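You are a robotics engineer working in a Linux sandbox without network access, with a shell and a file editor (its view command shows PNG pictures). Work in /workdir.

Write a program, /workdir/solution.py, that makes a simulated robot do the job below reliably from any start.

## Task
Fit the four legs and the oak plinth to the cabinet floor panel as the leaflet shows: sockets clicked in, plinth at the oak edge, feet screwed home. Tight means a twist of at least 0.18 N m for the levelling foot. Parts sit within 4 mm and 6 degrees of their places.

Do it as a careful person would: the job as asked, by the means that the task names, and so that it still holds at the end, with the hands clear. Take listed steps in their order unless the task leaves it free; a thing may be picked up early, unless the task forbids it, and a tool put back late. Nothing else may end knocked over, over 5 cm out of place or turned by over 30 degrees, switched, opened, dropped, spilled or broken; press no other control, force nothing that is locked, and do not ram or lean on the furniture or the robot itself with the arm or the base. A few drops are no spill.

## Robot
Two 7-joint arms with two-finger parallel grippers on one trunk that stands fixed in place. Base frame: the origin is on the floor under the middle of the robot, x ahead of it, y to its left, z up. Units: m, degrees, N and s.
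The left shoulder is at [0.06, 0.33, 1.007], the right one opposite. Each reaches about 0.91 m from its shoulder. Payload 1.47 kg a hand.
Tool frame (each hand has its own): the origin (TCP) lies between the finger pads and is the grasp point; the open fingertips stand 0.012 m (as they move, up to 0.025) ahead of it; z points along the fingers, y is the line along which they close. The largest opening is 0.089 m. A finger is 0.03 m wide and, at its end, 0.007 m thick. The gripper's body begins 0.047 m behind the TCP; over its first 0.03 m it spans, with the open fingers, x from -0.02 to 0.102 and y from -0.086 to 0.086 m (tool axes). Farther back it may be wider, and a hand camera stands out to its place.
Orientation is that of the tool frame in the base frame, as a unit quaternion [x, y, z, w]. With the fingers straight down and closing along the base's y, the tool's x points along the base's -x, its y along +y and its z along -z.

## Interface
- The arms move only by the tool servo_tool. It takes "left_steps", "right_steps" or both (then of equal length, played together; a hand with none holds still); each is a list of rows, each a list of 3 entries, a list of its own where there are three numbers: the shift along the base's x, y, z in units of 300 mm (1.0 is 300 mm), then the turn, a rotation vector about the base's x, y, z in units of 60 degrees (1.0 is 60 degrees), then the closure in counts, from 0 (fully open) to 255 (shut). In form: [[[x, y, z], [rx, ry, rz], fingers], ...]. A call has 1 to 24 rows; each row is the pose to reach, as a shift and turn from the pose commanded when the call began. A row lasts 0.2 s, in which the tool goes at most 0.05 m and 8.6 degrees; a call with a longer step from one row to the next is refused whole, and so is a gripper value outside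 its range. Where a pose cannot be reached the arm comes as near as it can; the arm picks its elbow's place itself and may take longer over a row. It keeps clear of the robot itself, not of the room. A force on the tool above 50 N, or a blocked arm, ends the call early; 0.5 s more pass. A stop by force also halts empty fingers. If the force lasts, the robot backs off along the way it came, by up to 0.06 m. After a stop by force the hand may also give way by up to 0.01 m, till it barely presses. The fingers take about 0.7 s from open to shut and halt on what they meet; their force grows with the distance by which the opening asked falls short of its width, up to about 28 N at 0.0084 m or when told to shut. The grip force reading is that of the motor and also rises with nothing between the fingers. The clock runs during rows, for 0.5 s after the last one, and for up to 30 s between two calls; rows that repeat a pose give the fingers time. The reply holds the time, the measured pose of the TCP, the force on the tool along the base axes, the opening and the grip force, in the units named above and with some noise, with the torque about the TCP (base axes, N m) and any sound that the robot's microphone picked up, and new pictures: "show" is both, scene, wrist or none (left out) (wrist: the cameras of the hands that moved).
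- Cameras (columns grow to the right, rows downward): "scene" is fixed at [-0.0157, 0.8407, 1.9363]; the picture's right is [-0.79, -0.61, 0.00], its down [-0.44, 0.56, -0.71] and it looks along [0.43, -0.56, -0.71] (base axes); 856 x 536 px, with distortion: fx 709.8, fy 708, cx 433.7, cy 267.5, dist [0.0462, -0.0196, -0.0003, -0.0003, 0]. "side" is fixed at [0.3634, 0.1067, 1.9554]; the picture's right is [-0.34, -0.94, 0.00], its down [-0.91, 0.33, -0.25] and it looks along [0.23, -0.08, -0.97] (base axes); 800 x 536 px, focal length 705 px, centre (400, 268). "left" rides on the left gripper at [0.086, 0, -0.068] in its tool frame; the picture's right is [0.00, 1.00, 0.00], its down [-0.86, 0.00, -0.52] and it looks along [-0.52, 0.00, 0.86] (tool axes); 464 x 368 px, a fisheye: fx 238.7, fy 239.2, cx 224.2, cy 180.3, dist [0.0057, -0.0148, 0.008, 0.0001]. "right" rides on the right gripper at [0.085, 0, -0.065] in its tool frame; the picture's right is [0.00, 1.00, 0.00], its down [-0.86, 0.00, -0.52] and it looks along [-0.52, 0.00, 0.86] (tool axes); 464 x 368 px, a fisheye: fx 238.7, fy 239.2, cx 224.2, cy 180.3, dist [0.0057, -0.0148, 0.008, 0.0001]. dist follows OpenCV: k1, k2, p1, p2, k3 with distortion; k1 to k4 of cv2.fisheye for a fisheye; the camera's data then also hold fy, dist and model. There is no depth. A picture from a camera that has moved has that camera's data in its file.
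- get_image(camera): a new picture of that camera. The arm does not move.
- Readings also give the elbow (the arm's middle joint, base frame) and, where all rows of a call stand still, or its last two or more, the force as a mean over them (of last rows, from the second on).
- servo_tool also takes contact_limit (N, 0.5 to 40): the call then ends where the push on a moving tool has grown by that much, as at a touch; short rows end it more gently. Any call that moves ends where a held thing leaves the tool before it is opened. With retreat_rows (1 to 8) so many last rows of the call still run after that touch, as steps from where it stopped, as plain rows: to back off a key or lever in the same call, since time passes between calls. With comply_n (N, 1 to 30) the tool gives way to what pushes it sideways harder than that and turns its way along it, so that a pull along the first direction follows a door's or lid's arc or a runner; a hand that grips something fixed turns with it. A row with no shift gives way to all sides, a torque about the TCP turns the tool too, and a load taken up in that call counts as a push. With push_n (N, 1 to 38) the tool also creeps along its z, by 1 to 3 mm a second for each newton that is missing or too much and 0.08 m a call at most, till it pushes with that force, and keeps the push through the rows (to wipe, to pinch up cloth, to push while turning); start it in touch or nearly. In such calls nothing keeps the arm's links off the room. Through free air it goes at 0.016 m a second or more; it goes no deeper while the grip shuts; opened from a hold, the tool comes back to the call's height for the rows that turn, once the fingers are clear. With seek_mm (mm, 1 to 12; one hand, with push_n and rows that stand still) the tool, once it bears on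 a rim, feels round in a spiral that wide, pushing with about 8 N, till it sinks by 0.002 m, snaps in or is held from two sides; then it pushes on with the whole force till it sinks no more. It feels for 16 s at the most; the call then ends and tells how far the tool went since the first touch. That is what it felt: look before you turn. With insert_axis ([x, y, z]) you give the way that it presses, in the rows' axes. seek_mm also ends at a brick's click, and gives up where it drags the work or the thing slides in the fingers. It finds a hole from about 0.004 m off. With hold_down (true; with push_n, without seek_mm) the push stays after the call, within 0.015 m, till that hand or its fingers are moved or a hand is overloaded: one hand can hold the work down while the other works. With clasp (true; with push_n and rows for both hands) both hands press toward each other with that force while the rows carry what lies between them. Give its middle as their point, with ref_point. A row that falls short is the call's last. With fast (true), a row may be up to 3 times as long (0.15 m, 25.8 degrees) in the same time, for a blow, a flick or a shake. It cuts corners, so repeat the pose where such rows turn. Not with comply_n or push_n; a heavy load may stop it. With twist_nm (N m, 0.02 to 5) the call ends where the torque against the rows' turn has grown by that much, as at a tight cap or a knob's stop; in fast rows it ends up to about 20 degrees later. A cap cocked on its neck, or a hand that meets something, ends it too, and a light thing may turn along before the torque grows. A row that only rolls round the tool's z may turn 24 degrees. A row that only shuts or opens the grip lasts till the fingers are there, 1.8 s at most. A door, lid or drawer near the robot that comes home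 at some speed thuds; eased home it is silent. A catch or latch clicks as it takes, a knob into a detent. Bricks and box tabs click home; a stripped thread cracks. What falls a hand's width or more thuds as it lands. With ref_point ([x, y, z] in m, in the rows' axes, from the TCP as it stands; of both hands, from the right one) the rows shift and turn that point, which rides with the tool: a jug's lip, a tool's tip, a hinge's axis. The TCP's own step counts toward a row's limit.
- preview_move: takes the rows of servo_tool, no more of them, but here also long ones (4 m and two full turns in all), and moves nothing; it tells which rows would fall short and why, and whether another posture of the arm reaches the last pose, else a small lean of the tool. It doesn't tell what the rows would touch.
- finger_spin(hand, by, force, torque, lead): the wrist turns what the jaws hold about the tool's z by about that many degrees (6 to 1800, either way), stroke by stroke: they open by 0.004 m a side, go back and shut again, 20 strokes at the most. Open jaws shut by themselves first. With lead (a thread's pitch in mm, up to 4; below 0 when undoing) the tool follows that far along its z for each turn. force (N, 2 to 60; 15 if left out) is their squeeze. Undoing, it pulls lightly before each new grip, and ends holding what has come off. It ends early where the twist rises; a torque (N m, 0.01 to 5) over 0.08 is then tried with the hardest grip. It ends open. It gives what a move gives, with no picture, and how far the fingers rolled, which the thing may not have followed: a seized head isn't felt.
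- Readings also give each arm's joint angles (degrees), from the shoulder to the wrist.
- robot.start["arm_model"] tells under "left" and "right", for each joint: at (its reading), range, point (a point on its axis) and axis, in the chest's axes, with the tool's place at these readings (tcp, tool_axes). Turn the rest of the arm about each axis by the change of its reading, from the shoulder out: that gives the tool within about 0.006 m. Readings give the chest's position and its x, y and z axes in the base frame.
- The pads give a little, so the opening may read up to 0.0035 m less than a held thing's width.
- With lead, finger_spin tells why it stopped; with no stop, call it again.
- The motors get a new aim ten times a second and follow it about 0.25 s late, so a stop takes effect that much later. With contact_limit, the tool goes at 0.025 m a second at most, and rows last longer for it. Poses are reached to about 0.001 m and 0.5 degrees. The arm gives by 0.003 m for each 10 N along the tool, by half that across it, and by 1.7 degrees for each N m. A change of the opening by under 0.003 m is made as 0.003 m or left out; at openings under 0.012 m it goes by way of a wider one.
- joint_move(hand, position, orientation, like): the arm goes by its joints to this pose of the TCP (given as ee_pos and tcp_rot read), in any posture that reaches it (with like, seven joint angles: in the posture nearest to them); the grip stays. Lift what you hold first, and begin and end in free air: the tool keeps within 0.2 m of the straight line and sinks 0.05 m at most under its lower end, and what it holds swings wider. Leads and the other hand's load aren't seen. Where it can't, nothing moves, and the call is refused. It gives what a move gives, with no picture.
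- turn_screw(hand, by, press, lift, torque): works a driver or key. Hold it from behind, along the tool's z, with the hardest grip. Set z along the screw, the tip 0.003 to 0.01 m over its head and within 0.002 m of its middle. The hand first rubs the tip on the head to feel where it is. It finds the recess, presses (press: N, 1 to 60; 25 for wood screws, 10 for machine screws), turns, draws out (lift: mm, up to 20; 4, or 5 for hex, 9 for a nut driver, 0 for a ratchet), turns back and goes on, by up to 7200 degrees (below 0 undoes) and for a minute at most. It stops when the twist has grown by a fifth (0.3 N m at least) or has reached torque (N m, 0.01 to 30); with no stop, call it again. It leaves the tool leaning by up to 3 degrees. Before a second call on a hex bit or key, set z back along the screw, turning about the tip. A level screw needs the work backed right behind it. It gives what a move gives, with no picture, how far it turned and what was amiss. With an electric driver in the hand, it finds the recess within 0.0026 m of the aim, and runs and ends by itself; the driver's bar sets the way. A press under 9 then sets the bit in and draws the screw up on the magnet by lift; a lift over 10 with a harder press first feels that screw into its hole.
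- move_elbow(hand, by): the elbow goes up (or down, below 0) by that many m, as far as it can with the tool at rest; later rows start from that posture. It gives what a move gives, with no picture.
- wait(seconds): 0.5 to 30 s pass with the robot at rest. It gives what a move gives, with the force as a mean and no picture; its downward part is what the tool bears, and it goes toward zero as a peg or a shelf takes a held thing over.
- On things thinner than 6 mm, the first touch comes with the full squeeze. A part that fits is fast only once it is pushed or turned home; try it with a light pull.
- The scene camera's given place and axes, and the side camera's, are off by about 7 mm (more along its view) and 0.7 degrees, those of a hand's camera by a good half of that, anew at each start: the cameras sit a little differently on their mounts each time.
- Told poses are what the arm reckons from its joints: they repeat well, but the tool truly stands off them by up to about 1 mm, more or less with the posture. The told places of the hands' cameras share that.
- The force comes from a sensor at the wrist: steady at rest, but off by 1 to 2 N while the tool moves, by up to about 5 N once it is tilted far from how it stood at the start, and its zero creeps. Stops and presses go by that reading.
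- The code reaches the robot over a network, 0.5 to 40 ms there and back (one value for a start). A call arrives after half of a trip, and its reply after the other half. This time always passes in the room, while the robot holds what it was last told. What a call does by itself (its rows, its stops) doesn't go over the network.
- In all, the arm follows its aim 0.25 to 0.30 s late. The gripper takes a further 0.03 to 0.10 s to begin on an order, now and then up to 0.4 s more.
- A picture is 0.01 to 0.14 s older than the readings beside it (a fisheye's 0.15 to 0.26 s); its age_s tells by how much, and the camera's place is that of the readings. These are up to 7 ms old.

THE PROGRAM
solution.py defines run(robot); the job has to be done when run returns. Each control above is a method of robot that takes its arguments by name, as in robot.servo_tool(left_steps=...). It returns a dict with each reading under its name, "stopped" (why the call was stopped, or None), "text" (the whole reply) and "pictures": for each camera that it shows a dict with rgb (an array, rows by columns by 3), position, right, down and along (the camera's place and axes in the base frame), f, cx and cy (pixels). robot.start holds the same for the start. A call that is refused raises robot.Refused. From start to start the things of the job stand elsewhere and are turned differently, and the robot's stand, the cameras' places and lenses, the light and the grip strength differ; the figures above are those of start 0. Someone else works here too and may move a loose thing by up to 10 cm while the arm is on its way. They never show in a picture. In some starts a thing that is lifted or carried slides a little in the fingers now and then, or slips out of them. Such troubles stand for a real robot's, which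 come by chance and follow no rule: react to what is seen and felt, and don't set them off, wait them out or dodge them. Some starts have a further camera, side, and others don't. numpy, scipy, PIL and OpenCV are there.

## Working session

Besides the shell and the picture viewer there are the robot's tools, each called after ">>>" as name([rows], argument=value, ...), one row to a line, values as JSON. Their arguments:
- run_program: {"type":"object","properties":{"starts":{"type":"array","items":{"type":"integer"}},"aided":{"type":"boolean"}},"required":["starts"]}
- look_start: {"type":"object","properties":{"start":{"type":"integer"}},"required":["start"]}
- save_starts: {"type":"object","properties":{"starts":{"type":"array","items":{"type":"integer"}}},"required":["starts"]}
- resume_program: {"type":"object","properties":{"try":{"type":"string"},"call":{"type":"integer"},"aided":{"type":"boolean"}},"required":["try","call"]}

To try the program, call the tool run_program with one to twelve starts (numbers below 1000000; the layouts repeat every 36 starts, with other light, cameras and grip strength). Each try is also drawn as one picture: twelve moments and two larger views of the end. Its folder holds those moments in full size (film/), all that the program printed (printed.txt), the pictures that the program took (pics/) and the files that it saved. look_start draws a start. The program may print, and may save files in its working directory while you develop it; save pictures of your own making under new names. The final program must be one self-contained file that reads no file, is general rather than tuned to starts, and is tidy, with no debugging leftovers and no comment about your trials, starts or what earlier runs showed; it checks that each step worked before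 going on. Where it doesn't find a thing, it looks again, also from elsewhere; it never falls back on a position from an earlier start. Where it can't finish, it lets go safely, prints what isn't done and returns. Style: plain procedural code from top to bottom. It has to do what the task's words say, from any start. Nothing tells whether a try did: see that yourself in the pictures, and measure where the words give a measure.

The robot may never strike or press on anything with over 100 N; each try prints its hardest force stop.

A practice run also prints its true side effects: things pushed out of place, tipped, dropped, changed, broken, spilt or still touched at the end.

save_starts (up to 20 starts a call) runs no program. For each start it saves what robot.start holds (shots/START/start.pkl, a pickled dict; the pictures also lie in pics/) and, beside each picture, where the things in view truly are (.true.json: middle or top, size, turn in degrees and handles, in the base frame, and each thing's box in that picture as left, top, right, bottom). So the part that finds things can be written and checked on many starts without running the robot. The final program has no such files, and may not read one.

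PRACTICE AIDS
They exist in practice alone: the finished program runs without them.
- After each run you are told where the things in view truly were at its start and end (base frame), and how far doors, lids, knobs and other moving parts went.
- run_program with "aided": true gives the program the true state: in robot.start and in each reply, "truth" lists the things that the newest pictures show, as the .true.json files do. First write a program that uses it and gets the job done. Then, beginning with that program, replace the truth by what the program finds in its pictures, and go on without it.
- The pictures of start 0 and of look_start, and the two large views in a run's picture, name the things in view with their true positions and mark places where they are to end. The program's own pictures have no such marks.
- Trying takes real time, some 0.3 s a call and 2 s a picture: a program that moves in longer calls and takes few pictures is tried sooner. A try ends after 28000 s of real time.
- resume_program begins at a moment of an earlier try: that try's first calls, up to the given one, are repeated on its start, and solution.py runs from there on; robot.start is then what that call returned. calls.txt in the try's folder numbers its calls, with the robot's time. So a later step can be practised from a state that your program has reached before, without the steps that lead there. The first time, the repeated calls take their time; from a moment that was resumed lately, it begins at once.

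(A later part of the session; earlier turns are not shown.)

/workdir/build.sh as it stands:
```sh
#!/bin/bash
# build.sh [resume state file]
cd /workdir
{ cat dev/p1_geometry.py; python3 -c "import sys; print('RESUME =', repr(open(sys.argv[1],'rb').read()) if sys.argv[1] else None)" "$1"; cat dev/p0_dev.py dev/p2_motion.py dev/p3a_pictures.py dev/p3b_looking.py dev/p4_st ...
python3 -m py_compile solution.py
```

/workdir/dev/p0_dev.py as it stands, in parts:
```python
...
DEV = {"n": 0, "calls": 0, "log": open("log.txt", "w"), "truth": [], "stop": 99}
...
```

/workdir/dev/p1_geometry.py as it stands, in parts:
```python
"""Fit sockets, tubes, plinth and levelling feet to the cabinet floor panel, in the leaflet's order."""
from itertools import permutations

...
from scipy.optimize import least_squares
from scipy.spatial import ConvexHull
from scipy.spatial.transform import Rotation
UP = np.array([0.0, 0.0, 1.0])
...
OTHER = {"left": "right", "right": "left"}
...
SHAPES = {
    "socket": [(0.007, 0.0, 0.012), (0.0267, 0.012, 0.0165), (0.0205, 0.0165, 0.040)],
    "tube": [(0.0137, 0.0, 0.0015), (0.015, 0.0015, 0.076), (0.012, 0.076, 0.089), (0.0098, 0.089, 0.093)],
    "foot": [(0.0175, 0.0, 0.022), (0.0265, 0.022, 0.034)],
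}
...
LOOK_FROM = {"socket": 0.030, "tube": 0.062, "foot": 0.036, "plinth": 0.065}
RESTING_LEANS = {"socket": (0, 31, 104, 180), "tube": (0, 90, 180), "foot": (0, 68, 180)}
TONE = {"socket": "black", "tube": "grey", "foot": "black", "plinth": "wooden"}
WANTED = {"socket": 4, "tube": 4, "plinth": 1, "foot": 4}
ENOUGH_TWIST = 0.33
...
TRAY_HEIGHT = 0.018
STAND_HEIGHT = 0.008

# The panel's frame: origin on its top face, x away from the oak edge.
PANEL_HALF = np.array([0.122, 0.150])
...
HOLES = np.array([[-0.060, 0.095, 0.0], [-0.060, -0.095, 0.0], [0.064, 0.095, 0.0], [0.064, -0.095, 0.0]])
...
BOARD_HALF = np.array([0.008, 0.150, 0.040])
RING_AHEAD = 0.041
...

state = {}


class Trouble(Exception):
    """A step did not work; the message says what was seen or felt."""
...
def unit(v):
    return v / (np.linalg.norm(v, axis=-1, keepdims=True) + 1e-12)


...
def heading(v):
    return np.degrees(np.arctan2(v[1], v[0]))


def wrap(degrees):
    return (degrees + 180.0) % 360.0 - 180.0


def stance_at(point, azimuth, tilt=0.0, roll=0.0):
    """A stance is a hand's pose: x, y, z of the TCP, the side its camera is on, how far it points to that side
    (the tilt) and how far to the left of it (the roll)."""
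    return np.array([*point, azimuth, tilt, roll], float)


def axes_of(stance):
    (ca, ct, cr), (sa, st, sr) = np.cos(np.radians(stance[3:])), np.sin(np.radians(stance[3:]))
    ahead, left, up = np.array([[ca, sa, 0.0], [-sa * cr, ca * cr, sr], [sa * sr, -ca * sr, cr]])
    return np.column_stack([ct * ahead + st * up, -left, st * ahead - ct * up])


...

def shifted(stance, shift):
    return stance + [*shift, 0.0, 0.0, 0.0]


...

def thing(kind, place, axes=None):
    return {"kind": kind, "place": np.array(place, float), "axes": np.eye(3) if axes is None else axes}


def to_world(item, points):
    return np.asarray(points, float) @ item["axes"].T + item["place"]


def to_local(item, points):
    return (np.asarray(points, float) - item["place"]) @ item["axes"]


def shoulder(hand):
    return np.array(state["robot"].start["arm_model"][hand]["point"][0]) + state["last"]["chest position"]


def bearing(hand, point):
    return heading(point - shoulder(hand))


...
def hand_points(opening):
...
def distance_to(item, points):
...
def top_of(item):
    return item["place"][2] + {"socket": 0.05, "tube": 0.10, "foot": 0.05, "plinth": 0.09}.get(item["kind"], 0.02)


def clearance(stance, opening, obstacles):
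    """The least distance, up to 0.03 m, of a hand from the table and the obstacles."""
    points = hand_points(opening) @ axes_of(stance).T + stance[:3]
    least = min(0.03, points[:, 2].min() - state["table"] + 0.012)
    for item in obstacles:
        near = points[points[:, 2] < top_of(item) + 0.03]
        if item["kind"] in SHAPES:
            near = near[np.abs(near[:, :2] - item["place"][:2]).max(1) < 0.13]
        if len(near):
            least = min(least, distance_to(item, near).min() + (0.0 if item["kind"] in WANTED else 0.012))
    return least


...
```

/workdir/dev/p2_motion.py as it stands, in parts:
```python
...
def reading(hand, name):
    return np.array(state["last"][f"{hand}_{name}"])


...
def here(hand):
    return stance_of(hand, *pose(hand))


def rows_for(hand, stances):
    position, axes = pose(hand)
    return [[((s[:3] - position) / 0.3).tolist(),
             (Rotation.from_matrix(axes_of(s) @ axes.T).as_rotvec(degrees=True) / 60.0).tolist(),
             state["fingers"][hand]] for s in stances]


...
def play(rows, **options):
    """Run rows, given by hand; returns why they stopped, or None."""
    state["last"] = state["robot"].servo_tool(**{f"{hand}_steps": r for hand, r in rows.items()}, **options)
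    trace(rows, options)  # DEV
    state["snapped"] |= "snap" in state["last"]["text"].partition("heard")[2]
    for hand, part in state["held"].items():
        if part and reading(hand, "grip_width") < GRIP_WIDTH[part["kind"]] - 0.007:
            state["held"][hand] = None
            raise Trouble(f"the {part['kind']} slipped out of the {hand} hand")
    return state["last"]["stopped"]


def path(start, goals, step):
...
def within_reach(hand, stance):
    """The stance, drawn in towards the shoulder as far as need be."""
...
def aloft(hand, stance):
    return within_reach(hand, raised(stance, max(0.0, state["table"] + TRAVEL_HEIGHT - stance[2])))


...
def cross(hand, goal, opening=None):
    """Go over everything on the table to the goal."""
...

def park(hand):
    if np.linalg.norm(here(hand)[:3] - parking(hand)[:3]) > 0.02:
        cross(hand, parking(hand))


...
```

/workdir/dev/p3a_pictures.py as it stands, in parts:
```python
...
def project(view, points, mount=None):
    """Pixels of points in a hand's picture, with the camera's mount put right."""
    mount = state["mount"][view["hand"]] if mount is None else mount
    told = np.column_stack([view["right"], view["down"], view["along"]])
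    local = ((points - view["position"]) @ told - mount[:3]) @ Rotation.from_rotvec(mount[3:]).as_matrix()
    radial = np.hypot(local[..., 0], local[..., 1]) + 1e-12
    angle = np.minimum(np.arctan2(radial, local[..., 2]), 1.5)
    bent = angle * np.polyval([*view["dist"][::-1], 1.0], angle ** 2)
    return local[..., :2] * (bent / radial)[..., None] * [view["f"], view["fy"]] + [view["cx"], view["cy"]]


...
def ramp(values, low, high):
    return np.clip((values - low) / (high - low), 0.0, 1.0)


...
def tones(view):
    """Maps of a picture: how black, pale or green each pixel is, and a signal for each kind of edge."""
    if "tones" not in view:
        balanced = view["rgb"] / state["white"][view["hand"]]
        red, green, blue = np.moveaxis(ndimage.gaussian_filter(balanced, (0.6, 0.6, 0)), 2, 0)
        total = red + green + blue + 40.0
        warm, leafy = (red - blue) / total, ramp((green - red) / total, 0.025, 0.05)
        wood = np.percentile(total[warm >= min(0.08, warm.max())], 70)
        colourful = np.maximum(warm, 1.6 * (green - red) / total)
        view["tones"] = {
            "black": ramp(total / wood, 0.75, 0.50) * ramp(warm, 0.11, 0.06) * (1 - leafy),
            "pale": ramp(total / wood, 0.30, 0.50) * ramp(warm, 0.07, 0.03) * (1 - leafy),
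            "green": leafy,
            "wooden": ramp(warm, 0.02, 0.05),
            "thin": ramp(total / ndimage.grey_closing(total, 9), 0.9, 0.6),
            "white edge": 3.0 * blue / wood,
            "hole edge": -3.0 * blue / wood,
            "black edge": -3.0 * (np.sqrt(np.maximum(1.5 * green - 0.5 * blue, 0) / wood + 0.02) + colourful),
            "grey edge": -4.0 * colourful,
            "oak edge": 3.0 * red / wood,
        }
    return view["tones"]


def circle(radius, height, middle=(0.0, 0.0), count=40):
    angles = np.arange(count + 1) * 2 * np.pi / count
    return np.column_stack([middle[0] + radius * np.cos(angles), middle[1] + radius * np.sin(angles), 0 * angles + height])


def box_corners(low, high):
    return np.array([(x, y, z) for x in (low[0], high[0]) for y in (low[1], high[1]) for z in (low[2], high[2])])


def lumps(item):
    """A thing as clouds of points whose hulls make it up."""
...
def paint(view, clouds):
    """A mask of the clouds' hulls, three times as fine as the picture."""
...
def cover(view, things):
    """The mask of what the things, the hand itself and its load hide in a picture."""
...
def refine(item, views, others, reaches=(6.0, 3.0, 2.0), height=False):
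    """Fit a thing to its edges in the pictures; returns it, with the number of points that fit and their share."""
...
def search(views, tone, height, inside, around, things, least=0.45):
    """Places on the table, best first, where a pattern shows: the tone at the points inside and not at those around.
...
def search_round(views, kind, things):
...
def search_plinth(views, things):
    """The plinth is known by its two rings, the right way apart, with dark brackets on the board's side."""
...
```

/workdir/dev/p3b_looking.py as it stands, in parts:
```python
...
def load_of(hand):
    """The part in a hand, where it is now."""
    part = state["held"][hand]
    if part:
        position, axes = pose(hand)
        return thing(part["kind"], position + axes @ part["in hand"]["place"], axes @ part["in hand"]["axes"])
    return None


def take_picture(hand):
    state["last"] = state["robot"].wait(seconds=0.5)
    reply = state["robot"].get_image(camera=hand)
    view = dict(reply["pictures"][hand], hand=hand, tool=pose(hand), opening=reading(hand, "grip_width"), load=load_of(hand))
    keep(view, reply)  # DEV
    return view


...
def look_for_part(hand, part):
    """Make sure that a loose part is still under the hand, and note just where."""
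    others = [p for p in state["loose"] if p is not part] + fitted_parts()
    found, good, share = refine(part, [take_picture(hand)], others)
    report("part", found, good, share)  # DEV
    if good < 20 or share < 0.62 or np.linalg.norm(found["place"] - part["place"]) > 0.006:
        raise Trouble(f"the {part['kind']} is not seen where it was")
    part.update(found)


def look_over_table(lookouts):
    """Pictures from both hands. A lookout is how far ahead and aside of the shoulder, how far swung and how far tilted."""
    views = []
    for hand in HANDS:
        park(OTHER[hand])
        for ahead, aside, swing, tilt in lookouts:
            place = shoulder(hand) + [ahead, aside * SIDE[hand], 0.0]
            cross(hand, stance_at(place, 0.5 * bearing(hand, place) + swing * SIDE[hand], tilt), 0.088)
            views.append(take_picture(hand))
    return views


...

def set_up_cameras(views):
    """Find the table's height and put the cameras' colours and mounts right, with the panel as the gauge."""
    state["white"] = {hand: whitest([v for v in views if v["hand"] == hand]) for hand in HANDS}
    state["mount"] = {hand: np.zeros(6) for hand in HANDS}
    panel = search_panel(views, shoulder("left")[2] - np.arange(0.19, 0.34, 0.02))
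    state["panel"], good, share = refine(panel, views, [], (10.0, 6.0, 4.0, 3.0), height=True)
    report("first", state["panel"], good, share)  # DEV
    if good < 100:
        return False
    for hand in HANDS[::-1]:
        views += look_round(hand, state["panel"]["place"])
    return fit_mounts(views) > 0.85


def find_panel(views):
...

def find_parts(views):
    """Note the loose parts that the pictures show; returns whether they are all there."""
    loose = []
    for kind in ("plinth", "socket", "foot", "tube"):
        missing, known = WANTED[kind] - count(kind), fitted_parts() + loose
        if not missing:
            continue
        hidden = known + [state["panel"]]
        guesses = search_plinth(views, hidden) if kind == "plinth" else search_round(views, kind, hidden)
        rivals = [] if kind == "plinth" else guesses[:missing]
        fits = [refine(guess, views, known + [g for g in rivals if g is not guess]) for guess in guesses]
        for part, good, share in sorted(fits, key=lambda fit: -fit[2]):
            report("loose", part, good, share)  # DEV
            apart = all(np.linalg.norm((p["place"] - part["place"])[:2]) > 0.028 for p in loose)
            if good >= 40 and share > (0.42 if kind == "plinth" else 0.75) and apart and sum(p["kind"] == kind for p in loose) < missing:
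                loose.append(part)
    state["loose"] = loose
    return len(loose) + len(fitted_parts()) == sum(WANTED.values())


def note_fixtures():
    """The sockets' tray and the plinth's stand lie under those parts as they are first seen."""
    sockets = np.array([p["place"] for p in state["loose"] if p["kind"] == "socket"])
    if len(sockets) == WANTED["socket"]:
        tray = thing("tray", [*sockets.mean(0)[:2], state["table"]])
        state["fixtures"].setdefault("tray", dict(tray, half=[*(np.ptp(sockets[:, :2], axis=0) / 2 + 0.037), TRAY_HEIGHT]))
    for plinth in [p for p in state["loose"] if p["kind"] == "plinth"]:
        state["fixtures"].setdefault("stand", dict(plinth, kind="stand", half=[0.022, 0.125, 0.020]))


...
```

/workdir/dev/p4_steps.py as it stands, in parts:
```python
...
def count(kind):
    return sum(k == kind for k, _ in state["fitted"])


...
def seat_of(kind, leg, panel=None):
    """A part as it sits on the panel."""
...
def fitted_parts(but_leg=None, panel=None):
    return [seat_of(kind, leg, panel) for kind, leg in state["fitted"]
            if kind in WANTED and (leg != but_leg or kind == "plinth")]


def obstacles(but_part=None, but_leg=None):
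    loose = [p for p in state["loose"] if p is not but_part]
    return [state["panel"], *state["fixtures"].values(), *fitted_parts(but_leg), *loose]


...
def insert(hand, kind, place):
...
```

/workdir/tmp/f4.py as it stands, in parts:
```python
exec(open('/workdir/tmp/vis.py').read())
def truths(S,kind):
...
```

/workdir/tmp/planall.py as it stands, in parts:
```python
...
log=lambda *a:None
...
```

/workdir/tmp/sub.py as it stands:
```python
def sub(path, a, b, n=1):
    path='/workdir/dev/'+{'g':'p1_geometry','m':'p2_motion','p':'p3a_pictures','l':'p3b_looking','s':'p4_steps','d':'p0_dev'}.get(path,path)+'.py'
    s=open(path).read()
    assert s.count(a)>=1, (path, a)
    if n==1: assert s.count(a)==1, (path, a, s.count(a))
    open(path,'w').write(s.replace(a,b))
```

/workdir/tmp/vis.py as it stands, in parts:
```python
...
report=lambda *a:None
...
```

```bash
cd /workdir && cat > dev/p3c_fallen.py <<'E'


# ---------------------------------------------------------------- reading pictures of parts that lie anyhow

def edge_nearness(view):
    """For eight directions: how near each pixel is to an edge that runs that way."""
    if "nearness" not in view:
        colour = np.log(ndimage.gaussian_filter(view["rgb"] / state["white"][view["hand"]], (0.9, 0.9, 0)) + 15.0)
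        colour = colour + 2.0 * (colour - colour.mean(2, keepdims=True))
        down, right = np.gradient(colour, axis=(0, 1))
        slopes = np.array([np.linalg.norm(np.cos(a) * down - np.sin(a) * right, axis=2) for a in np.arange(8) * np.pi / 8])
        slopes = np.maximum(slopes - np.roll(slopes, 4, axis=0), 0.0).astype(np.float32)
        view["nearness"] = np.mean([[cv2.dilate(slope / (slope + 0.04), np.ones((size, size))) for slope in slopes]
                                    for size in (1, 3, 7, 15)], axis=0)
    return view["nearness"]


def note_grey(view):
    """A tube is as pale as the panel, but darker."""
    maps, panel = tones(view), paint(view, lumps(state["panel"]))[1::3, 1::3]
    white = np.median(np.r_[maps["white edge"][panel > 0], 0.1])
    maps["grey"] = maps["pale"] * ramp(maps["white edge"] * cv2.dilate(panel, np.ones((3, 3))) / white, 0.92, 0.76)


def ridges(kind):
    """Points along the edges of a part's hull, from its middle, with each edge's direction and its two faces' normals."""
    if kind == "plinth":
        corners, step = box_corners(-BOARD_HALF, BOARD_HALF), 0.025
    else:
        corners, step = np.vstack([circle(r, z - MIDDLE[kind], count=16)[1:] for r, *ends in SHAPES[kind] for z in ends]), 0.010
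    hull, rows = ConvexHull(corners), []
    for face, neighbours in enumerate(hull.neighbors):
        for k, other in enumerate(neighbours):
            normals = hull.equations[[face, other], :3]
            if face < other and normals[0] @ normals[1] < 0.999:
                a, b = corners[np.delete(hull.simplices[face], k)]
                pieces = max(round(np.linalg.norm(b - a) / step), 1)
                rows += [[a + (b - a) * (n + 0.5) / pieces, unit(b - a), *normals] for n in range(pieces)]
    return np.moveaxis(rows, 1, 0)


def innards(kind):
    """Points within a part, from its middle."""
    if kind == "plinth":
        return np.array([[0.0, y, z] for y in (-0.135, -0.055, 0.0, 0.055, 0.135) for z in (-0.028, 0.0, 0.028)])
    return np.vstack([circle(0.7 * r, z - MIDDLE[kind], count=4)[1:]
                      for r, a, b in SHAPES[kind] for z in np.arange(a + 0.003, b, 0.012)])


def pick(image, pixels, *layer):
    columns, rows = np.moveaxis(np.clip(np.round(pixels).astype(int), 0, np.array(image.shape[:-3:-1]) - 1), -1, 0)
    return image[(*layer, rows, columns)]


def likeness(kind, model, pictures, middles, axes):
    """How well each of many poses of a part agrees with the pictures' edges and tones; 1 at best."""
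    (points, directions, left, right), inner = model
    on_edge, edge_weight, in_tone, tone_weight = np.zeros((4, len(middles)))
    for view, trust in pictures:
        sight = np.einsum("nji,nj->ni", axes, view["position"] - middles)[:, None] - points
        faces_seen = sum(np.einsum("nmi,mi->nm", sight, normals) > 0 for normals in (left, right))
        which, ridge = np.nonzero(faces_seen > 0 if kind == "plinth" else faces_seen == 1)
        pieces = np.array([points[ridge], points[ridge] + 0.002 * directions[ridge]])
        pixels, onward = project(view, np.einsum("nij,knj->kni", axes[which], pieces) + middles[which])
        way = np.round(np.arctan2(*(onward - pixels).T[::-1]) * 8 / np.pi).astype(int) % 8
        weights = pick(trust, pixels) / np.bincount(which)[which]
        on_edge += np.bincount(which, weights * pick(edge_nearness(view), pixels, way))
        edge_weight += np.bincount(which, weights)
        pixels = project(view, np.einsum("nij,mj->nmi", axes, inner) + middles[:, None])
        in_tone += (pick(trust, pixels) * pick(tones(view)[TONE[kind]], pixels)).mean(1)
        tone_weight += pick(trust, pixels).mean(1)
    return on_edge / (edge_weight + 0.1) + 0.5 * (in_tone / (tone_weight + 0.1) - 1.0)


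def unrest(kind, points, middles, axes):
    """What speaks against a part's resting in each of many poses: it is sunk in, afloat or off balance."""
    points = np.einsum("nij,mj->nmi", axes, points) + middles[:, None]
    supports = [state["panel"], *state["fixtures"].values()] if kind in SHAPES else [state["panel"]]
    gaps = [distance_to(item, points.reshape(-1, 3)).reshape(points.shape[:2]) for item in supports]
    gap = np.min([points[..., 2] - state["table"], *gaps], axis=(0, 2))
    if kind == "plinth":
        return 0.15 * ramp(-gap, 0.003, 0.008)
    leans = np.degrees(np.arccos(np.clip(axes[:, 2, 2:], -1, 1)))
    return 0.08 * ramp(np.abs(gap), 0.002, 0.008) + 0.04 * ramp(np.abs(leans - RESTING_LEANS[kind]).min(1), 2.0, 12.0)


def right_way_round(plinth, pictures):
    """The board looks the same four ways round; the rings tell which it is."""
    def rings_seen(item):
        board, rings = lumps(item)[:12], lumps(item)[12:]
        total = -1000.0 * (lean_of(item) > 115 or np.vstack(rings)[:, 2].min() < state["table"] - 0.015)
        for view, trust in pictures:
            hidden = paint(view, board) * (to_local(item, view["position"])[0] < 0)
            total += ((tones(view)["black"] - 0.4) * trust)[(paint(view, rings) > hidden)[1::3, 1::3]].sum()
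        return total

    flips = [plinth["axes"] * signs for signs in ((1, 1, 1), (1, -1, -1), (-1, 1, -1), (-1, -1, 1))]
    return max((lying("plinth", middle_of(plinth), axes) for axes in flips), key=rings_seen)


def fit_anyhow(kind, views, near, spread, known):
    """The pose, within some way of a place, in which a part agrees best with the pictures, and how well it does.

    Many random poses are improved by random steps, and the worst of them are given up round by round."""
    model, random = (ridges(kind), innards(kind)), np.random.default_rng(len(views))
    pictures = [(view, np.pad(cover(view, known)[4:-3:3, 4:-3:3] == 0, 1) * (0.35 / np.linalg.norm(view["position"] - near)) ** 2)
                for view in views]
    many, stride = (3000, [0.008, 0.008, 0.008, 5, 3, 15]) if kind == "plinth" else (600, [0.008, 0.008, 0.008, 20, 0, 15])

    def poses(values):
        """From x, y, the gap under the part, its turn, pitch and lean."""
        axes = Rotation.from_euler("ZXY", values[:, 3:], degrees=True).as_matrix()
        depth = (axes[:, 2] @ model[0][0].T).min(1)
        return np.column_stack([values[:, :2], state["table"] - 0.003 + np.abs(values[:, 2]) - depth]), axes

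    def rate(values):
        astray = np.maximum(np.abs(values[:, :2] - near[:2]).max(1) - spread, 0.0)
        return likeness(kind, model, pictures, *poses(values)) - unrest(kind, model[0][0], *poses(values)) - 2.0 * astray

    values = random.uniform(-1, 1, (8 * many, 6)) * [spread, spread, near[2] - state["table"] + 0.01, 180, stride[4], 180]
    values[:, :2] += near[:2]
    scores = np.concatenate([rate(batch) for batch in np.split(values, 8)])
    for kept in np.geomspace(many / 6, 2, 25).astype(int):
        values = values[np.argsort(-scores)[:kept]]
        steps = random.normal(size=(min(many // kept, 150), kept, 6)) * stride
        steps *= np.linspace(0, 1, len(steps))[:, None, None] * (random.random(steps.shape) < 0.6)
        tried = rate((values + steps).reshape(-1, 6)).reshape(-1, kept)
        values, scores = values + steps[tried.argmax(0), np.arange(kept)], tried.max(0)
    (middle,), (axes,) = poses(values[[scores.argmax()]])
    part = lying(kind, middle, axes)
    if kind == "plinth":
        return right_way_round(part, pictures), scores.max()
    return lying(kind, middle, np.eye(3)) if lean_of(part) < 12 else part, scores.max()


def search_anyhow(kind, views, known):
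    """Poses in which a part may lie, best first, each with how well it agrees with the pictures."""
    for view in views:
        note_grey(view)
    if kind == "plinth":
        near = state["last at"].get(kind, state["panel"]["place"])
        return [fit_anyhow(kind, views, np.r_[near[:2], state["table"] + 0.05], 0.2 if kind in state["last at"] else 0.5, known)]
    places = []
    for height in (0.016, 0.036, 0.10):
        peaks = search(views, TONE[kind], state["table"] + height, circle(0.008, 0, count=8), circle(0.055, 0, count=12), known)
        places += [peak for peak in peaks if all(np.linalg.norm(peak - place) > 0.035 for place in places)][:4]
    return sorted((fit_anyhow(kind, views, place, 0.03, known) for place in places), key=lambda fit: -fit[1])
E
python3 - <<'E'
import sys; sys.path.insert(0,'/workdir/tmp')
from sub import sub
sub('g','''RESTING_LEANS = {"socket": (0, 31, 104, 180), "tube": (0, 90, 180), "foot": (0, 68, 180)}
TONE = {"socket": "black", "tube": "grey", "foot": "black", "plinth": "wooden"}
''','')
sub('g','''state = {}
''','''# For parts that have fallen: how they look and rest, and where they are pinched to be stood up.
MIDDLE = {"socket": 0.020, "tube": 0.0465, "foot": 0.017, "plinth": 0.040}
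TONE = {"socket": "black", "tube": "grey", "foot": "black", "plinth": "wooden"}
RESTING_LEANS = {"socket": (0, 31, 104, 180), "tube": (0, 90, 180), "foot": (0, 68, 90, 180)}
PINCH_WIDTH = {"socket": 0.053, "tube": 0.030, "foot": 0.053, "plinth": 0.041}
PINCH_POINTS = {"socket": [(0, 0, 0.014)], "tube": [(0, 0, z) for z in (0.045, 0.062, 0.025)], "foot": [(0, 0, 0.028)],
                "plinth": [(RING_AHEAD, y, 0.0455) for y in HOLES[:2, 1]]}

state = {}
''')
sub('g','''def shoulder(hand):''','''def middle_of(part):
    return to_world(part, UP * MIDDLE[part["kind"]])


def lying(kind, middle, axes):
    return thing(kind, middle - axes[:, 2] * MIDDLE[kind], axes)


def lean_of(part):
    return np.degrees(np.arccos(np.clip(part["axes"][2, 2], -1, 1)))


def in_hand(part, position, axes):
    """A part's pose in the frame of a hand."""
    return thing(part["kind"], (part["place"] - position) @ axes, axes.T @ part["axes"])


def carried(stance, before, after):
    """A stance, moved along with a thing that has shifted and turned on the table."""
    turn = wrap(heading(after["axes"][:, 0]) - heading(before["axes"][:, 0]))
    return stance_at(to_world(after, to_local(before, stance[:3])), stance[3] + turn, *stance[4:])


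def shoulder(hand):''')
sub('g','''def shifted(stance, shift):''','''def shifted(stance, shift):''')
sub('g','''def thing(kind''','''def drawn_off(stance, distance):
    """Up from a stance; where the hand is rolled, up along its fingers."""
    return shifted(stance, -distance * axes_of(stance * [1, 1, 1, 1, 0, 1])[:, 2])


def thing(kind''')
sub('g','''    """The least distance, up to 0.03 m, of a hand from the table and the obstacles."""
    points = hand_points(opening) @ axes_of(stance).T + stance[:3]
    least = min(0.03, points[:, 2].min() - state["table"] + 0.012)
''','''    """The least distance, up to 0.03 m, of a hand from the table and the obstacles; less is needed from flat ones."""
    points = hand_points(opening) @ axes_of(stance).T + stance[:3]
    least = min(0.03, 2.5 * (points[:, 2].min() - state["table"]))
''')
sub('g','''distance_to(item, near).min() + (0.0 if item["kind"] in WANTED else 0.012))''','''distance_to(item, near).min() * (1.0 if item["kind"] in WANTED else 2.5))''')
sub('g','''{"socket": 0.05, "tube": 0.10, "foot": 0.05, "plinth": 0.09}.get(item["kind"], 0.02)''','''{"socket": 0.05, "tube": 0.10, "foot": 0.05, "plinth": 0.10}.get(item["kind"], 0.02)''')
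sub('g','from itertools import permutations','from itertools import islice, permutations, product')
sub('g','from scipy.spatial import ConvexHull','from scipy.spatial import ConvexHull, Delaunay')

sub('m','''            state["held"][hand] = None
            raise''','''            state["held"][hand], state["last at"][part["kind"]] = None, reading(hand, "ee_pos")
            raise''')
sub('m','''def park(hand):''','''def can_visit(hand, *goals):
    """Whether the arm can go over the table to each of the goals in turn."""
    stops = [here(hand), aloft(hand, here(hand))] + [s for goal in goals for s in (aloft(hand, goal), goal, aloft(hand, goal))]
    stances = [a + (b - a) * k / 3 for a, b in zip(stops, stops[1:-1]) for k in (1, 2, 3)]
    reply = state["robot"].preview_move(**{f"{hand}_steps": rows_for(hand, stances)})
    DEV["calls"] += 1; log("PREVIEW", hand, *goals, reply["text"])  # DEV
    return "fall short" not in reply["text"]


def park(hand):''')

sub('l','''    if good < 20 or share < 0.62 or np.linalg.norm(found["place"] - part["place"]) > 0.006:
''','''    if good < 20 or share < 0.62 or np.linalg.norm(found["place"] - part["place"]) > 0.006:
        state["doubted"].append(part["place"])
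''')
sub('l','''def set_up_cameras(views):''','''def look_closer(point):
    """Pictures of a place from above and, aslant, from either side."""
    views = []
    for ahead, aside, tilt in ((-0.10, 0.19, 46), (0.02, 0.0, 10), (-0.10, -0.19, 46)):
        place = np.array([max(point[0] + ahead, shoulder("left")[0] + 0.42), point[1] + aside, state["table"] + 0.20])
        hand = "left" if place[1] > 0 else "right"
        stance = within_reach(hand, stance_at(place, np.clip(heading(point - place), -70, 70) if aside else bearing(hand, place), tilt))
        park(OTHER[hand])
        if can_visit(hand, stance):
            cross(hand, stance, 0.088)
            views.append(take_picture(hand))
            note_grey(views[-1])
    return views


def set_up_cameras(views):''')
s=open('/workdir/dev/p3b_looking.py').read()
a=s.index('def find_parts')
s=s[:a]+'''def missing(kind):
    return WANTED[kind] - count(kind) - sum(part["kind"] == kind for part in state["loose"])


def find_parts(views):
    """Note the loose parts that stand on the table, in their tray or stand, or unfastened in a seat."""
    state["loose"] = []
    for kind in ("plinth", "socket", "foot", "tube"):
        known = fitted_parts() + state["loose"]
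        if not missing(kind):
            continue
        hidden = known + [state["panel"]]
        guesses = search_plinth(views, hidden) if kind == "plinth" else search_round(views, kind, hidden)
        rivals = [] if kind == "plinth" else guesses[:missing(kind)]
        if kind in state["last at"]:
            guesses = [] if kind == "plinth" else guesses + [seat_of(kind, leg) for leg in free_legs(kind)]
        fits = [refine(guess, views, known + [g for g in rivals if g is not guess]) for guess in guesses]
        for part, good, share in sorted(fits, key=lambda fit: -fit[2]):
            report("loose", part, good, share)  # DEV
            apart = all(np.linalg.norm((p["place"] - part["place"])[:2]) > 0.028 for p in state["loose"])
            trusted = all(np.linalg.norm(place - part["place"]) > 0.01 for place in state["doubted"])
            if good >= 40 and share > (0.42 if kind == "plinth" else 0.75) and apart and trusted and missing(kind):
                state["loose"].append(part)


def find_stray(kind, views):
    """Look for a part that may lie anyhow, and make sure of it from close by; returns whether one was found."""
    known = fitted_parts() + state["loose"]
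    for guess, score in search_anyhow(kind, views, known)[:2]:
        report("guess", guess, 0, score)  # DEV
        if score > 0.55:
            part, score = fit_anyhow(kind, look_closer(middle_of(guess)) + views, middle_of(guess), 0.03, known)
            report("stray", part, 0, score)  # DEV
            if score > (0.55 if kind == "tube" and lean_of(part) == 0 else 0.65):
                state["loose"].append(dict(part, stray=True))
                return True
    return False


def note_fixtures():
    """The sockets' tray and the plinth's stand lie under those parts as they are first seen, and the table under all."""
    fixtures, table = state["fixtures"], state["table"]
    sockets = np.array([p["place"] for p in state["loose"] if p["kind"] == "socket"])
    if len(sockets) == WANTED["socket"]:
        half = [*(np.ptp(sockets[:, :2], axis=0) / 2 + 0.037), TRAY_HEIGHT]
        fixtures.setdefault("tray", dict(thing("tray", [*sockets.mean(0)[:2], table]), half=half))
    for plinth in [p for p in state["loose"] if p["kind"] == "plinth" and "stray" not in p]:
        for name, y, half in (("stand", 0.0, [0.022, 0.125, STAND_HEIGHT]), ("left slot", 0.116, [0.022, 0.009, 0.028]),
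                              ("right slot", -0.116, [0.022, 0.009, 0.028])):
            fixtures.setdefault(name, dict(thing(name, to_world(plinth, [0, y, -STAND_HEIGHT]), plinth["axes"]), half=half))
    state.setdefault("table top", Delaunay(np.vstack([cloud for item in state["loose"] + [state["panel"]] for cloud in lumps(item)])[:, :2]))


def survey():
    """Find the panel and the loose parts; what doesn't show is looked for from elsewhere."""
    views = []
    for attempt, lookouts in enumerate(LOOKOUTS):
        views += look_over_table(lookouts)
        state["cameras set"] = state["cameras set"] or set_up_cameras(views)
        panel_seen = state["cameras set"] and find_panel(views)
        if not panel_seen:
            continue
        find_parts(views)
        for kind in ("plinth", "socket", "foot", "tube") if attempt or state["last at"] else ():
            while missing(kind) and find_stray(kind, views):
                pass
        if not any(missing(kind) for kind in WANTED):
            break
    if not panel_seen:
        raise Trouble("the panel is not to be seen")
    note_fixtures()
'''
s=s.replace('''    """Pictures from both hands. A lookout is how far ahead and aside of the shoulder, how far swung and how far tilted."""
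''','')
s=s.replace('''        return thing(part["kind"], position + axes @ part["in hand"]["place"], axes @ part["in hand"]["axes"])''','''        return thing(part["kind"], position + axes @ part["in hand"]["place"], axes @ part["in hand"]["axes"])''')
open('/workdir/dev/p3b_looking.py','w').write(s)
sub('g','''# The panel's frame''','''# Where the hands look from, round by round: how far ahead and aside of the shoulder, how far swung and how far tilted.
LOOKOUTS = [((0.53, 0.06, 0, 33), (0.53, -0.20, 0, 22)), ((0.55, 0.17, -35, 30), (0.58, -0.08, 40, 33)),
            ((0.52, -0.04, 0, 8), (0.60, -0.26, -25, 40))]

# The panel's frame''')
E
sed -i 's#dev/p3a_pictures.py dev/p3b#dev/p3a_pictures.py dev/p3c_fallen.py dev/p3b#' build.sh; cat tmp/planall.py
```

```text
from vis import *
log=lambda *a:None
for s in map(int,sys.argv[1:]) if sys.argv[1:] else range(36):
    reset(); state['table']=0.74
    T=[t for f in glob.glob(f'/workdir/shots/{s}/pics/*.true.json') for t in json.load(open(f))['things']]
    for t in true_things([{'truth':T}]):
        if t['kind']=='panel': state['panel']=t
        else: state['loose'].append(t)
    note_fixtures(); o='%2d '%s; t0=time.time()
    for kind,n in WANTED.items():
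        for k in range(n):
            plan=None if kind=='plinth' else plan_carry(kind)
            if not plan:
                c=plan_slide(); state['panel']=moved_panel(c); o+=' S%s'%fmt([*(1000*(state['panel']['place'][:2]-WORK_PLACE)),panel_turn()]).replace('  ',' '); plan=plan_carry(kind)
            if not plan: o+=' NONE'; break
            part,leg,h,g,pc=plan
            o+=' %d%s%02d/%02d'%(leg,h[0].upper(),g[4],1000*min(clearance(g,open_for(kind),obstacles(part)),clearance(pc,open_for(kind),obstacles(but_leg=leg))))
            state['loose']=[p for p in state['loose'] if p is not part]; state['fitted'].append((kind,leg))
    if 'NONE' in o or o.count('S')>1 or s<3 or 'S[ 0.0 0.0 0.0]' not in o.replace('-0.0',' 0.0').replace('  ',' '): print(o,'%.1fs'%(time.time()-t0))
```

```bash
cd /workdir && cat build.sh && wc -l dev/*.py && cat dev/p1_geometry.py
```

```text
#!/bin/bash
# build.sh [resume state file]
cd /workdir
{ cat dev/p1_geometry.py; python3 -c "import sys; print('RESUME =', repr(open(sys.argv[1],'rb').read()) if sys.argv[1] else None)" "$1"; cat dev/p0_dev.py dev/p2_motion.py dev/p3a_pictures.py dev/p3c_fallen.py dev/p3b_looking.py dev/p4_steps.py; } > solution.py
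python3 -m py_compile solution.py
   66 dev/base0.py
   62 dev/p0_dev.py
  255 dev/p1_geometry.py
  162 dev/p2_motion.py
   88 dev/p3_collect.py
   71 dev/p3_truth.py
  293 dev/p3a_pictures.py
  170 dev/p3b_looking.py
  147 dev/p3c_fallen.py
  400 dev/p4_steps.py
   12 dev/patch.py
   52 dev/x_data.py
   24 dev/x_drop.py
   36 dev/x_slip.py
 1838 total
"""Fit sockets, tubes, plinth and levelling feet to the cabinet floor panel, in the leaflet's order."""
from itertools import islice, permutations, product

import cv2
import numpy as np
from scipy import ndimage
from scipy.optimize import least_squares
from scipy.spatial import ConvexHull, Delaunay
from scipy.spatial.transform import Rotation

UP = np.array([0.0, 0.0, 1.0])
HANDS = ("left", "right")
SIDE = {"left": 1, "right": -1}
OTHER = {"left": "right", "right": "left"}

# The parts, in metres. Round ones are stacks of (radius, bottom, top) along their own axis.
SHAPES = {
    "socket": [(0.007, 0.0, 0.012), (0.0267, 0.012, 0.0165), (0.0205, 0.0165, 0.040)],
    "tube": [(0.0137, 0.0, 0.0015), (0.015, 0.0015, 0.076), (0.012, 0.076, 0.089), (0.0098, 0.089, 0.093)],
    "foot": [(0.0175, 0.0, 0.022), (0.0265, 0.022, 0.034)],
}
GRIP_WIDTH = {"socket": 0.041, "tube": 0.030, "foot": 0.053, "plinth": 0.016}
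GRIP_HEIGHT = {"socket": 0.047, "tube": 0.062, "foot": 0.031, "plinth": 0.050}
SEAT = {"socket": -0.012, "tube": 0.006, "foot": 0.093}
FOOT_HOME = 0.085
LEAD_IN = {"socket": 0.012, "tube": 0.022, "foot": 0.006, "plinth": 0.059}
RISE = {"socket": 0.075, "tube": 0.070, "foot": 0.060, "plinth": 0.090}
LOOK_FROM = {"socket": 0.030, "tube": 0.062, "foot": 0.036, "plinth": 0.065}
WANTED = {"socket": 4, "tube": 4, "plinth": 1, "foot": 4}
ENOUGH_TWIST = 0.33
TRAVEL_HEIGHT = 0.22
TRAY_HEIGHT = 0.018
STAND_HEIGHT = 0.008

# Where the hands look from, round by round: how far ahead and aside of the shoulder, how far swung and how far tilted.
LOOKOUTS = [((0.53, 0.06, 0, 33), (0.53, -0.20, 0, 22)), ((0.55, 0.17, -35, 30), (0.58, -0.08, 40, 33)),
            ((0.52, -0.04, 0, 8), (0.60, -0.26, -25, 40))]

# The panel's frame: origin on its top face, x away from the oak edge.
PANEL_HALF = np.array([0.122, 0.150])
PANEL_THICK = 0.018
OAK_EDGE = 0.018
HOLES = np.array([[-0.060, 0.095, 0.0], [-0.060, -0.095, 0.0], [0.064, 0.095, 0.0], [0.064, -0.095, 0.0]])
HOLE_RADIUS = 0.0073
WORK_PLACE = np.array([0.63, -0.015])  # with the panel here, both hands reach every leg

# The plinth's frame: origin in the middle of the board's lower edge, x towards the rings.
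BOARD_HALF = np.array([0.008, 0.150, 0.040])
RING_AHEAD = 0.041
RING_HEIGHTS = (0.040, 0.051)
RING_RADII = (0.016, 0.0205)

# For parts that have fallen: how they look and rest, and where they are pinched to be stood up.
MIDDLE = {"socket": 0.020, "tube": 0.0465, "foot": 0.017, "plinth": 0.040}
TONE = {"socket": "black", "tube": "grey", "foot": "black", "plinth": "wooden"}
RESTING_LEANS = {"socket": (0, 31, 104, 180), "tube": (0, 90, 180), "foot": (0, 68, 90, 180)}
PINCH_WIDTH = {"socket": 0.053, "tube": 0.030, "foot": 0.053, "plinth": 0.041}
PINCH_POINTS = {"socket": [(0, 0, 0.014)], "tube": [(0, 0, z) for z in (0.045, 0.062, 0.025)], "foot": [(0, 0, 0.028)],
                "plinth": [(RING_AHEAD, y, 0.0455) for y in HOLES[:2, 1]]}

state = {}


class Trouble(Exception):
    """A step did not work; the message says what was seen or felt."""


# ---------------------------------------------------------------- geometry

def unit(v):
    return v / (np.linalg.norm(v, axis=-1, keepdims=True) + 1e-12)


def turn_about(axis, degrees):
    return Rotation.from_rotvec(np.asarray(axis, float) * degrees, degrees=True).as_matrix()


def heading(v):
    return np.degrees(np.arctan2(v[1], v[0]))


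def wrap(degrees):
    return (degrees + 180.0) % 360.0 - 180.0


def stance_at(point, azimuth, tilt=0.0, roll=0.0):
    """A stance is a hand's pose: x, y, z of the TCP, the side its camera is on, how far it points to that side
    (the tilt) and how far to the left of it (the roll)."""
    return np.array([*point, azimuth, tilt, roll], float)


def axes_of(stance):
    (ca, ct, cr), (sa, st, sr) = np.cos(np.radians(stance[3:])), np.sin(np.radians(stance[3:]))
    ahead, left, up = np.array([[ca, sa, 0.0], [-sa * cr, ca * cr, sr], [sa * sr, -ca * sr, cr]])
    return np.column_stack([ct * ahead + st * up, -left, st * ahead - ct * up])


def stance_of(hand, position, axes):
    ahead = bearing(hand, position)
    azimuth = ahead + wrap(heading(axes[:, 1]) + 90.0 - ahead)
    level = stance_at(position, azimuth, 0.0, -np.degrees(np.arcsin(axes[2, 1])))
    along = axes[:, 2] @ axes_of(level)
    return stance_at(position, azimuth, np.degrees(np.arctan2(along[0], along[2])), level[5])


def shifted(stance, shift):
    return stance + [*shift, 0.0, 0.0, 0.0]


def raised(stance, height):
    return shifted(stance, UP * height)


def drawn_off(stance, distance):
    """Up from a stance; where the hand is rolled, up along its fingers."""
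    return shifted(stance, -distance * axes_of(stance * [1, 1, 1, 1, 0, 1])[:, 2])


def thing(kind, place, axes=None):
    return {"kind": kind, "place": np.array(place, float), "axes": np.eye(3) if axes is None else axes}


def to_world(item, points):
    return np.asarray(points, float) @ item["axes"].T + item["place"]


def to_local(item, points):
    return (np.asarray(points, float) - item["place"]) @ item["axes"]


def middle_of(part):
    return to_world(part, UP * MIDDLE[part["kind"]])


def lying(kind, middle, axes):
    return thing(kind, middle - axes[:, 2] * MIDDLE[kind], axes)


def lean_of(part):
    return np.degrees(np.arccos(np.clip(part["axes"][2, 2], -1, 1)))


def in_hand(part, position, axes):
    """A part's pose in the frame of a hand."""
    return thing(part["kind"], (part["place"] - position) @ axes, axes.T @ part["axes"])


def carried(stance, before, after):
    """A stance, moved along with a thing that has shifted and turned on the table."""
    turn = wrap(heading(after["axes"][:, 0]) - heading(before["axes"][:, 0]))
    return stance_at(to_world(after, to_local(before, stance[:3])), stance[3] + turn, *stance[4:])


def shoulder(hand):
    return np.array(state["robot"].start["arm_model"][hand]["point"][0]) + state["last"]["chest position"]


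def bearing(hand, point):
    return heading(point - shoulder(hand))


def wrist_point(hand, stance):
    """Where the wrist is, from the shoulder."""
    along = axes_of(stance)[:, 2]
    flange = stance[:3] - 0.247 * along - shoulder(hand)
    forearm = unit(unit(flange) - 0.45 * UP)
    return flange - 0.076 * unit(forearm - (forearm @ along) * along)


def spare_reach(hand, stance):
    return 0.648 - np.linalg.norm(wrist_point(hand, stance))


def wrist_bend(hand, stance):
    """About how far the tool points below the line of the forearm; the wrist may flip where this is nought."""
    wrist, along = wrist_point(hand, stance), axes_of(stance)[:, 2]
    span = np.linalg.norm(wrist)
    sag = np.arccos(np.clip((span ** 2 + 0.351 ** 2 - 0.298 ** 2) / (2 * span * 0.351), -1, 1)) - np.arcsin(wrist[2] / span)
    return 77.2 - np.degrees(sag + np.arctan2(along @ unit(wrist * [1, 1, 0]), -along[2]))


def hand_boxes(opening):
    """The hand as boxes in the tool frame: rows of x0, x1, y0, y1, z0, z1."""
    half = opening / 2
    tip = -0.030 + np.sqrt(0.055 ** 2 - (half - 0.009) ** 2)
    finger = [(-0.016, 0.016, half, half + 0.008, tip - 0.020, tip),
              (-0.016, 0.016, half, half + 0.014, tip - 0.040, tip - 0.020),
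              (-0.016, 0.016, half, half + 0.024, tip - 0.054, tip - 0.040),
              (-0.018, 0.018, half, half + 0.034, tip - 0.070, tip - 0.054),
              (-0.018, 0.018, half, half + 0.042, -0.100, tip - 0.070)]
    body = [(-0.022, 0.022, -0.053, 0.053, -0.075, -0.047), (-0.030, 0.030, -0.053, 0.053, -0.110, -0.075),
            (-0.040, 0.040, -0.056, 0.056, -0.290, -0.110), (-0.056, -0.033, -0.023, 0.023, -0.122, -0.078),
            (0.070, 0.102, -0.016, 0.016, -0.100, -0.053), (0.040, 0.082, -0.006, 0.006, -0.150, -0.095)]
    mirrored = [(a, b, -d, -c, e, f) for a, b, c, d, e, f in finger]
    return np.array(finger + mirrored + body)


def hand_points(opening):
    key = round(float(opening), 3)
    if key not in state["hand points"]:
        clouds = []
        for box in hand_boxes(key):
            lines = [np.linspace(a, b, int(np.ceil((b - a) / 0.012)) + 1) for a, b in box.reshape(3, 2)]
            grid = np.stack(np.meshgrid(*lines, indexing="ij"), -1).reshape(-1, 3)
            clouds.append(grid[((grid == box[0::2]) | (grid == box[1::2])).any(1)])
        state["hand points"][key] = np.vstack(clouds)
    return state["hand points"][key]


def outside(excess):
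    """Signed distance to a solid, from how far the points exceed each of its half sizes."""
    return np.linalg.norm(np.maximum(excess, 0), axis=-1) + np.minimum(excess.max(-1), 0)


def distance_to(item, points):
    local = to_local(item, points)
    if item["kind"] in SHAPES:
        radial = np.hypot(local[:, 0], local[:, 1])
        return np.min([outside(np.column_stack([radial - r, np.abs(local[:, 2] - (a + b) / 2) - (b - a) / 2]))
                       for r, a, b in SHAPES[item["kind"]]], axis=0)
    if item["kind"] == "panel":
        return outside(np.abs(local + UP * PANEL_THICK / 2) - [*PANEL_HALF, PANEL_THICK / 2])
    if item["kind"] == "plinth":
        board = outside(np.abs(local - UP * BOARD_HALF[2]) - BOARD_HALF)
        local[:, 1] = np.abs(local[:, 1])
        ring = outside(np.abs(local - [0.034, HOLES[0, 1], np.mean(RING_HEIGHTS)]) - [0.028, 0.021, 0.006])
        return np.minimum(board, ring)
    return outside(np.abs(local) - item["half"])


def top_of(item):
    return item["place"][2] + {"socket": 0.05, "tube": 0.10, "foot": 0.05, "plinth": 0.10}.get(item["kind"], 0.02)


def clearance(stance, opening, obstacles):
    """The least distance, up to 0.03 m, of a hand from the table and the obstacles; less is needed from flat ones."""
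    points = hand_points(opening) @ axes_of(stance).T + stance[:3]
    least = min(0.03, 2.5 * (points[:, 2].min() - state["table"]))
    for item in obstacles:
        near = points[points[:, 2] < top_of(item) + 0.03]
        if item["kind"] in SHAPES:
            near = near[np.abs(near[:, :2] - item["place"][:2]).max(1) < 0.13]
        if len(near):
            least = min(least, distance_to(item, near).min() * (1.0 if item["kind"] in WANTED else 2.5))
    return least


def hands_gap(stance_a, opening_a, stance_b, opening_b):
    points = (hand_points(opening_a) @ axes_of(stance_a).T + stance_a[:3] - stance_b[:3]) @ axes_of(stance_b)
    points = points[np.linalg.norm(points, axis=1) < 0.25]
    boxes = hand_boxes(opening_b)
    middle, half = (boxes[:, 1::2] + boxes[:, 0::2]) / 2, (boxes[:, 1::2] - boxes[:, 0::2]) / 2
    return outside(np.abs(points[:, None] - middle) - half).min()
```

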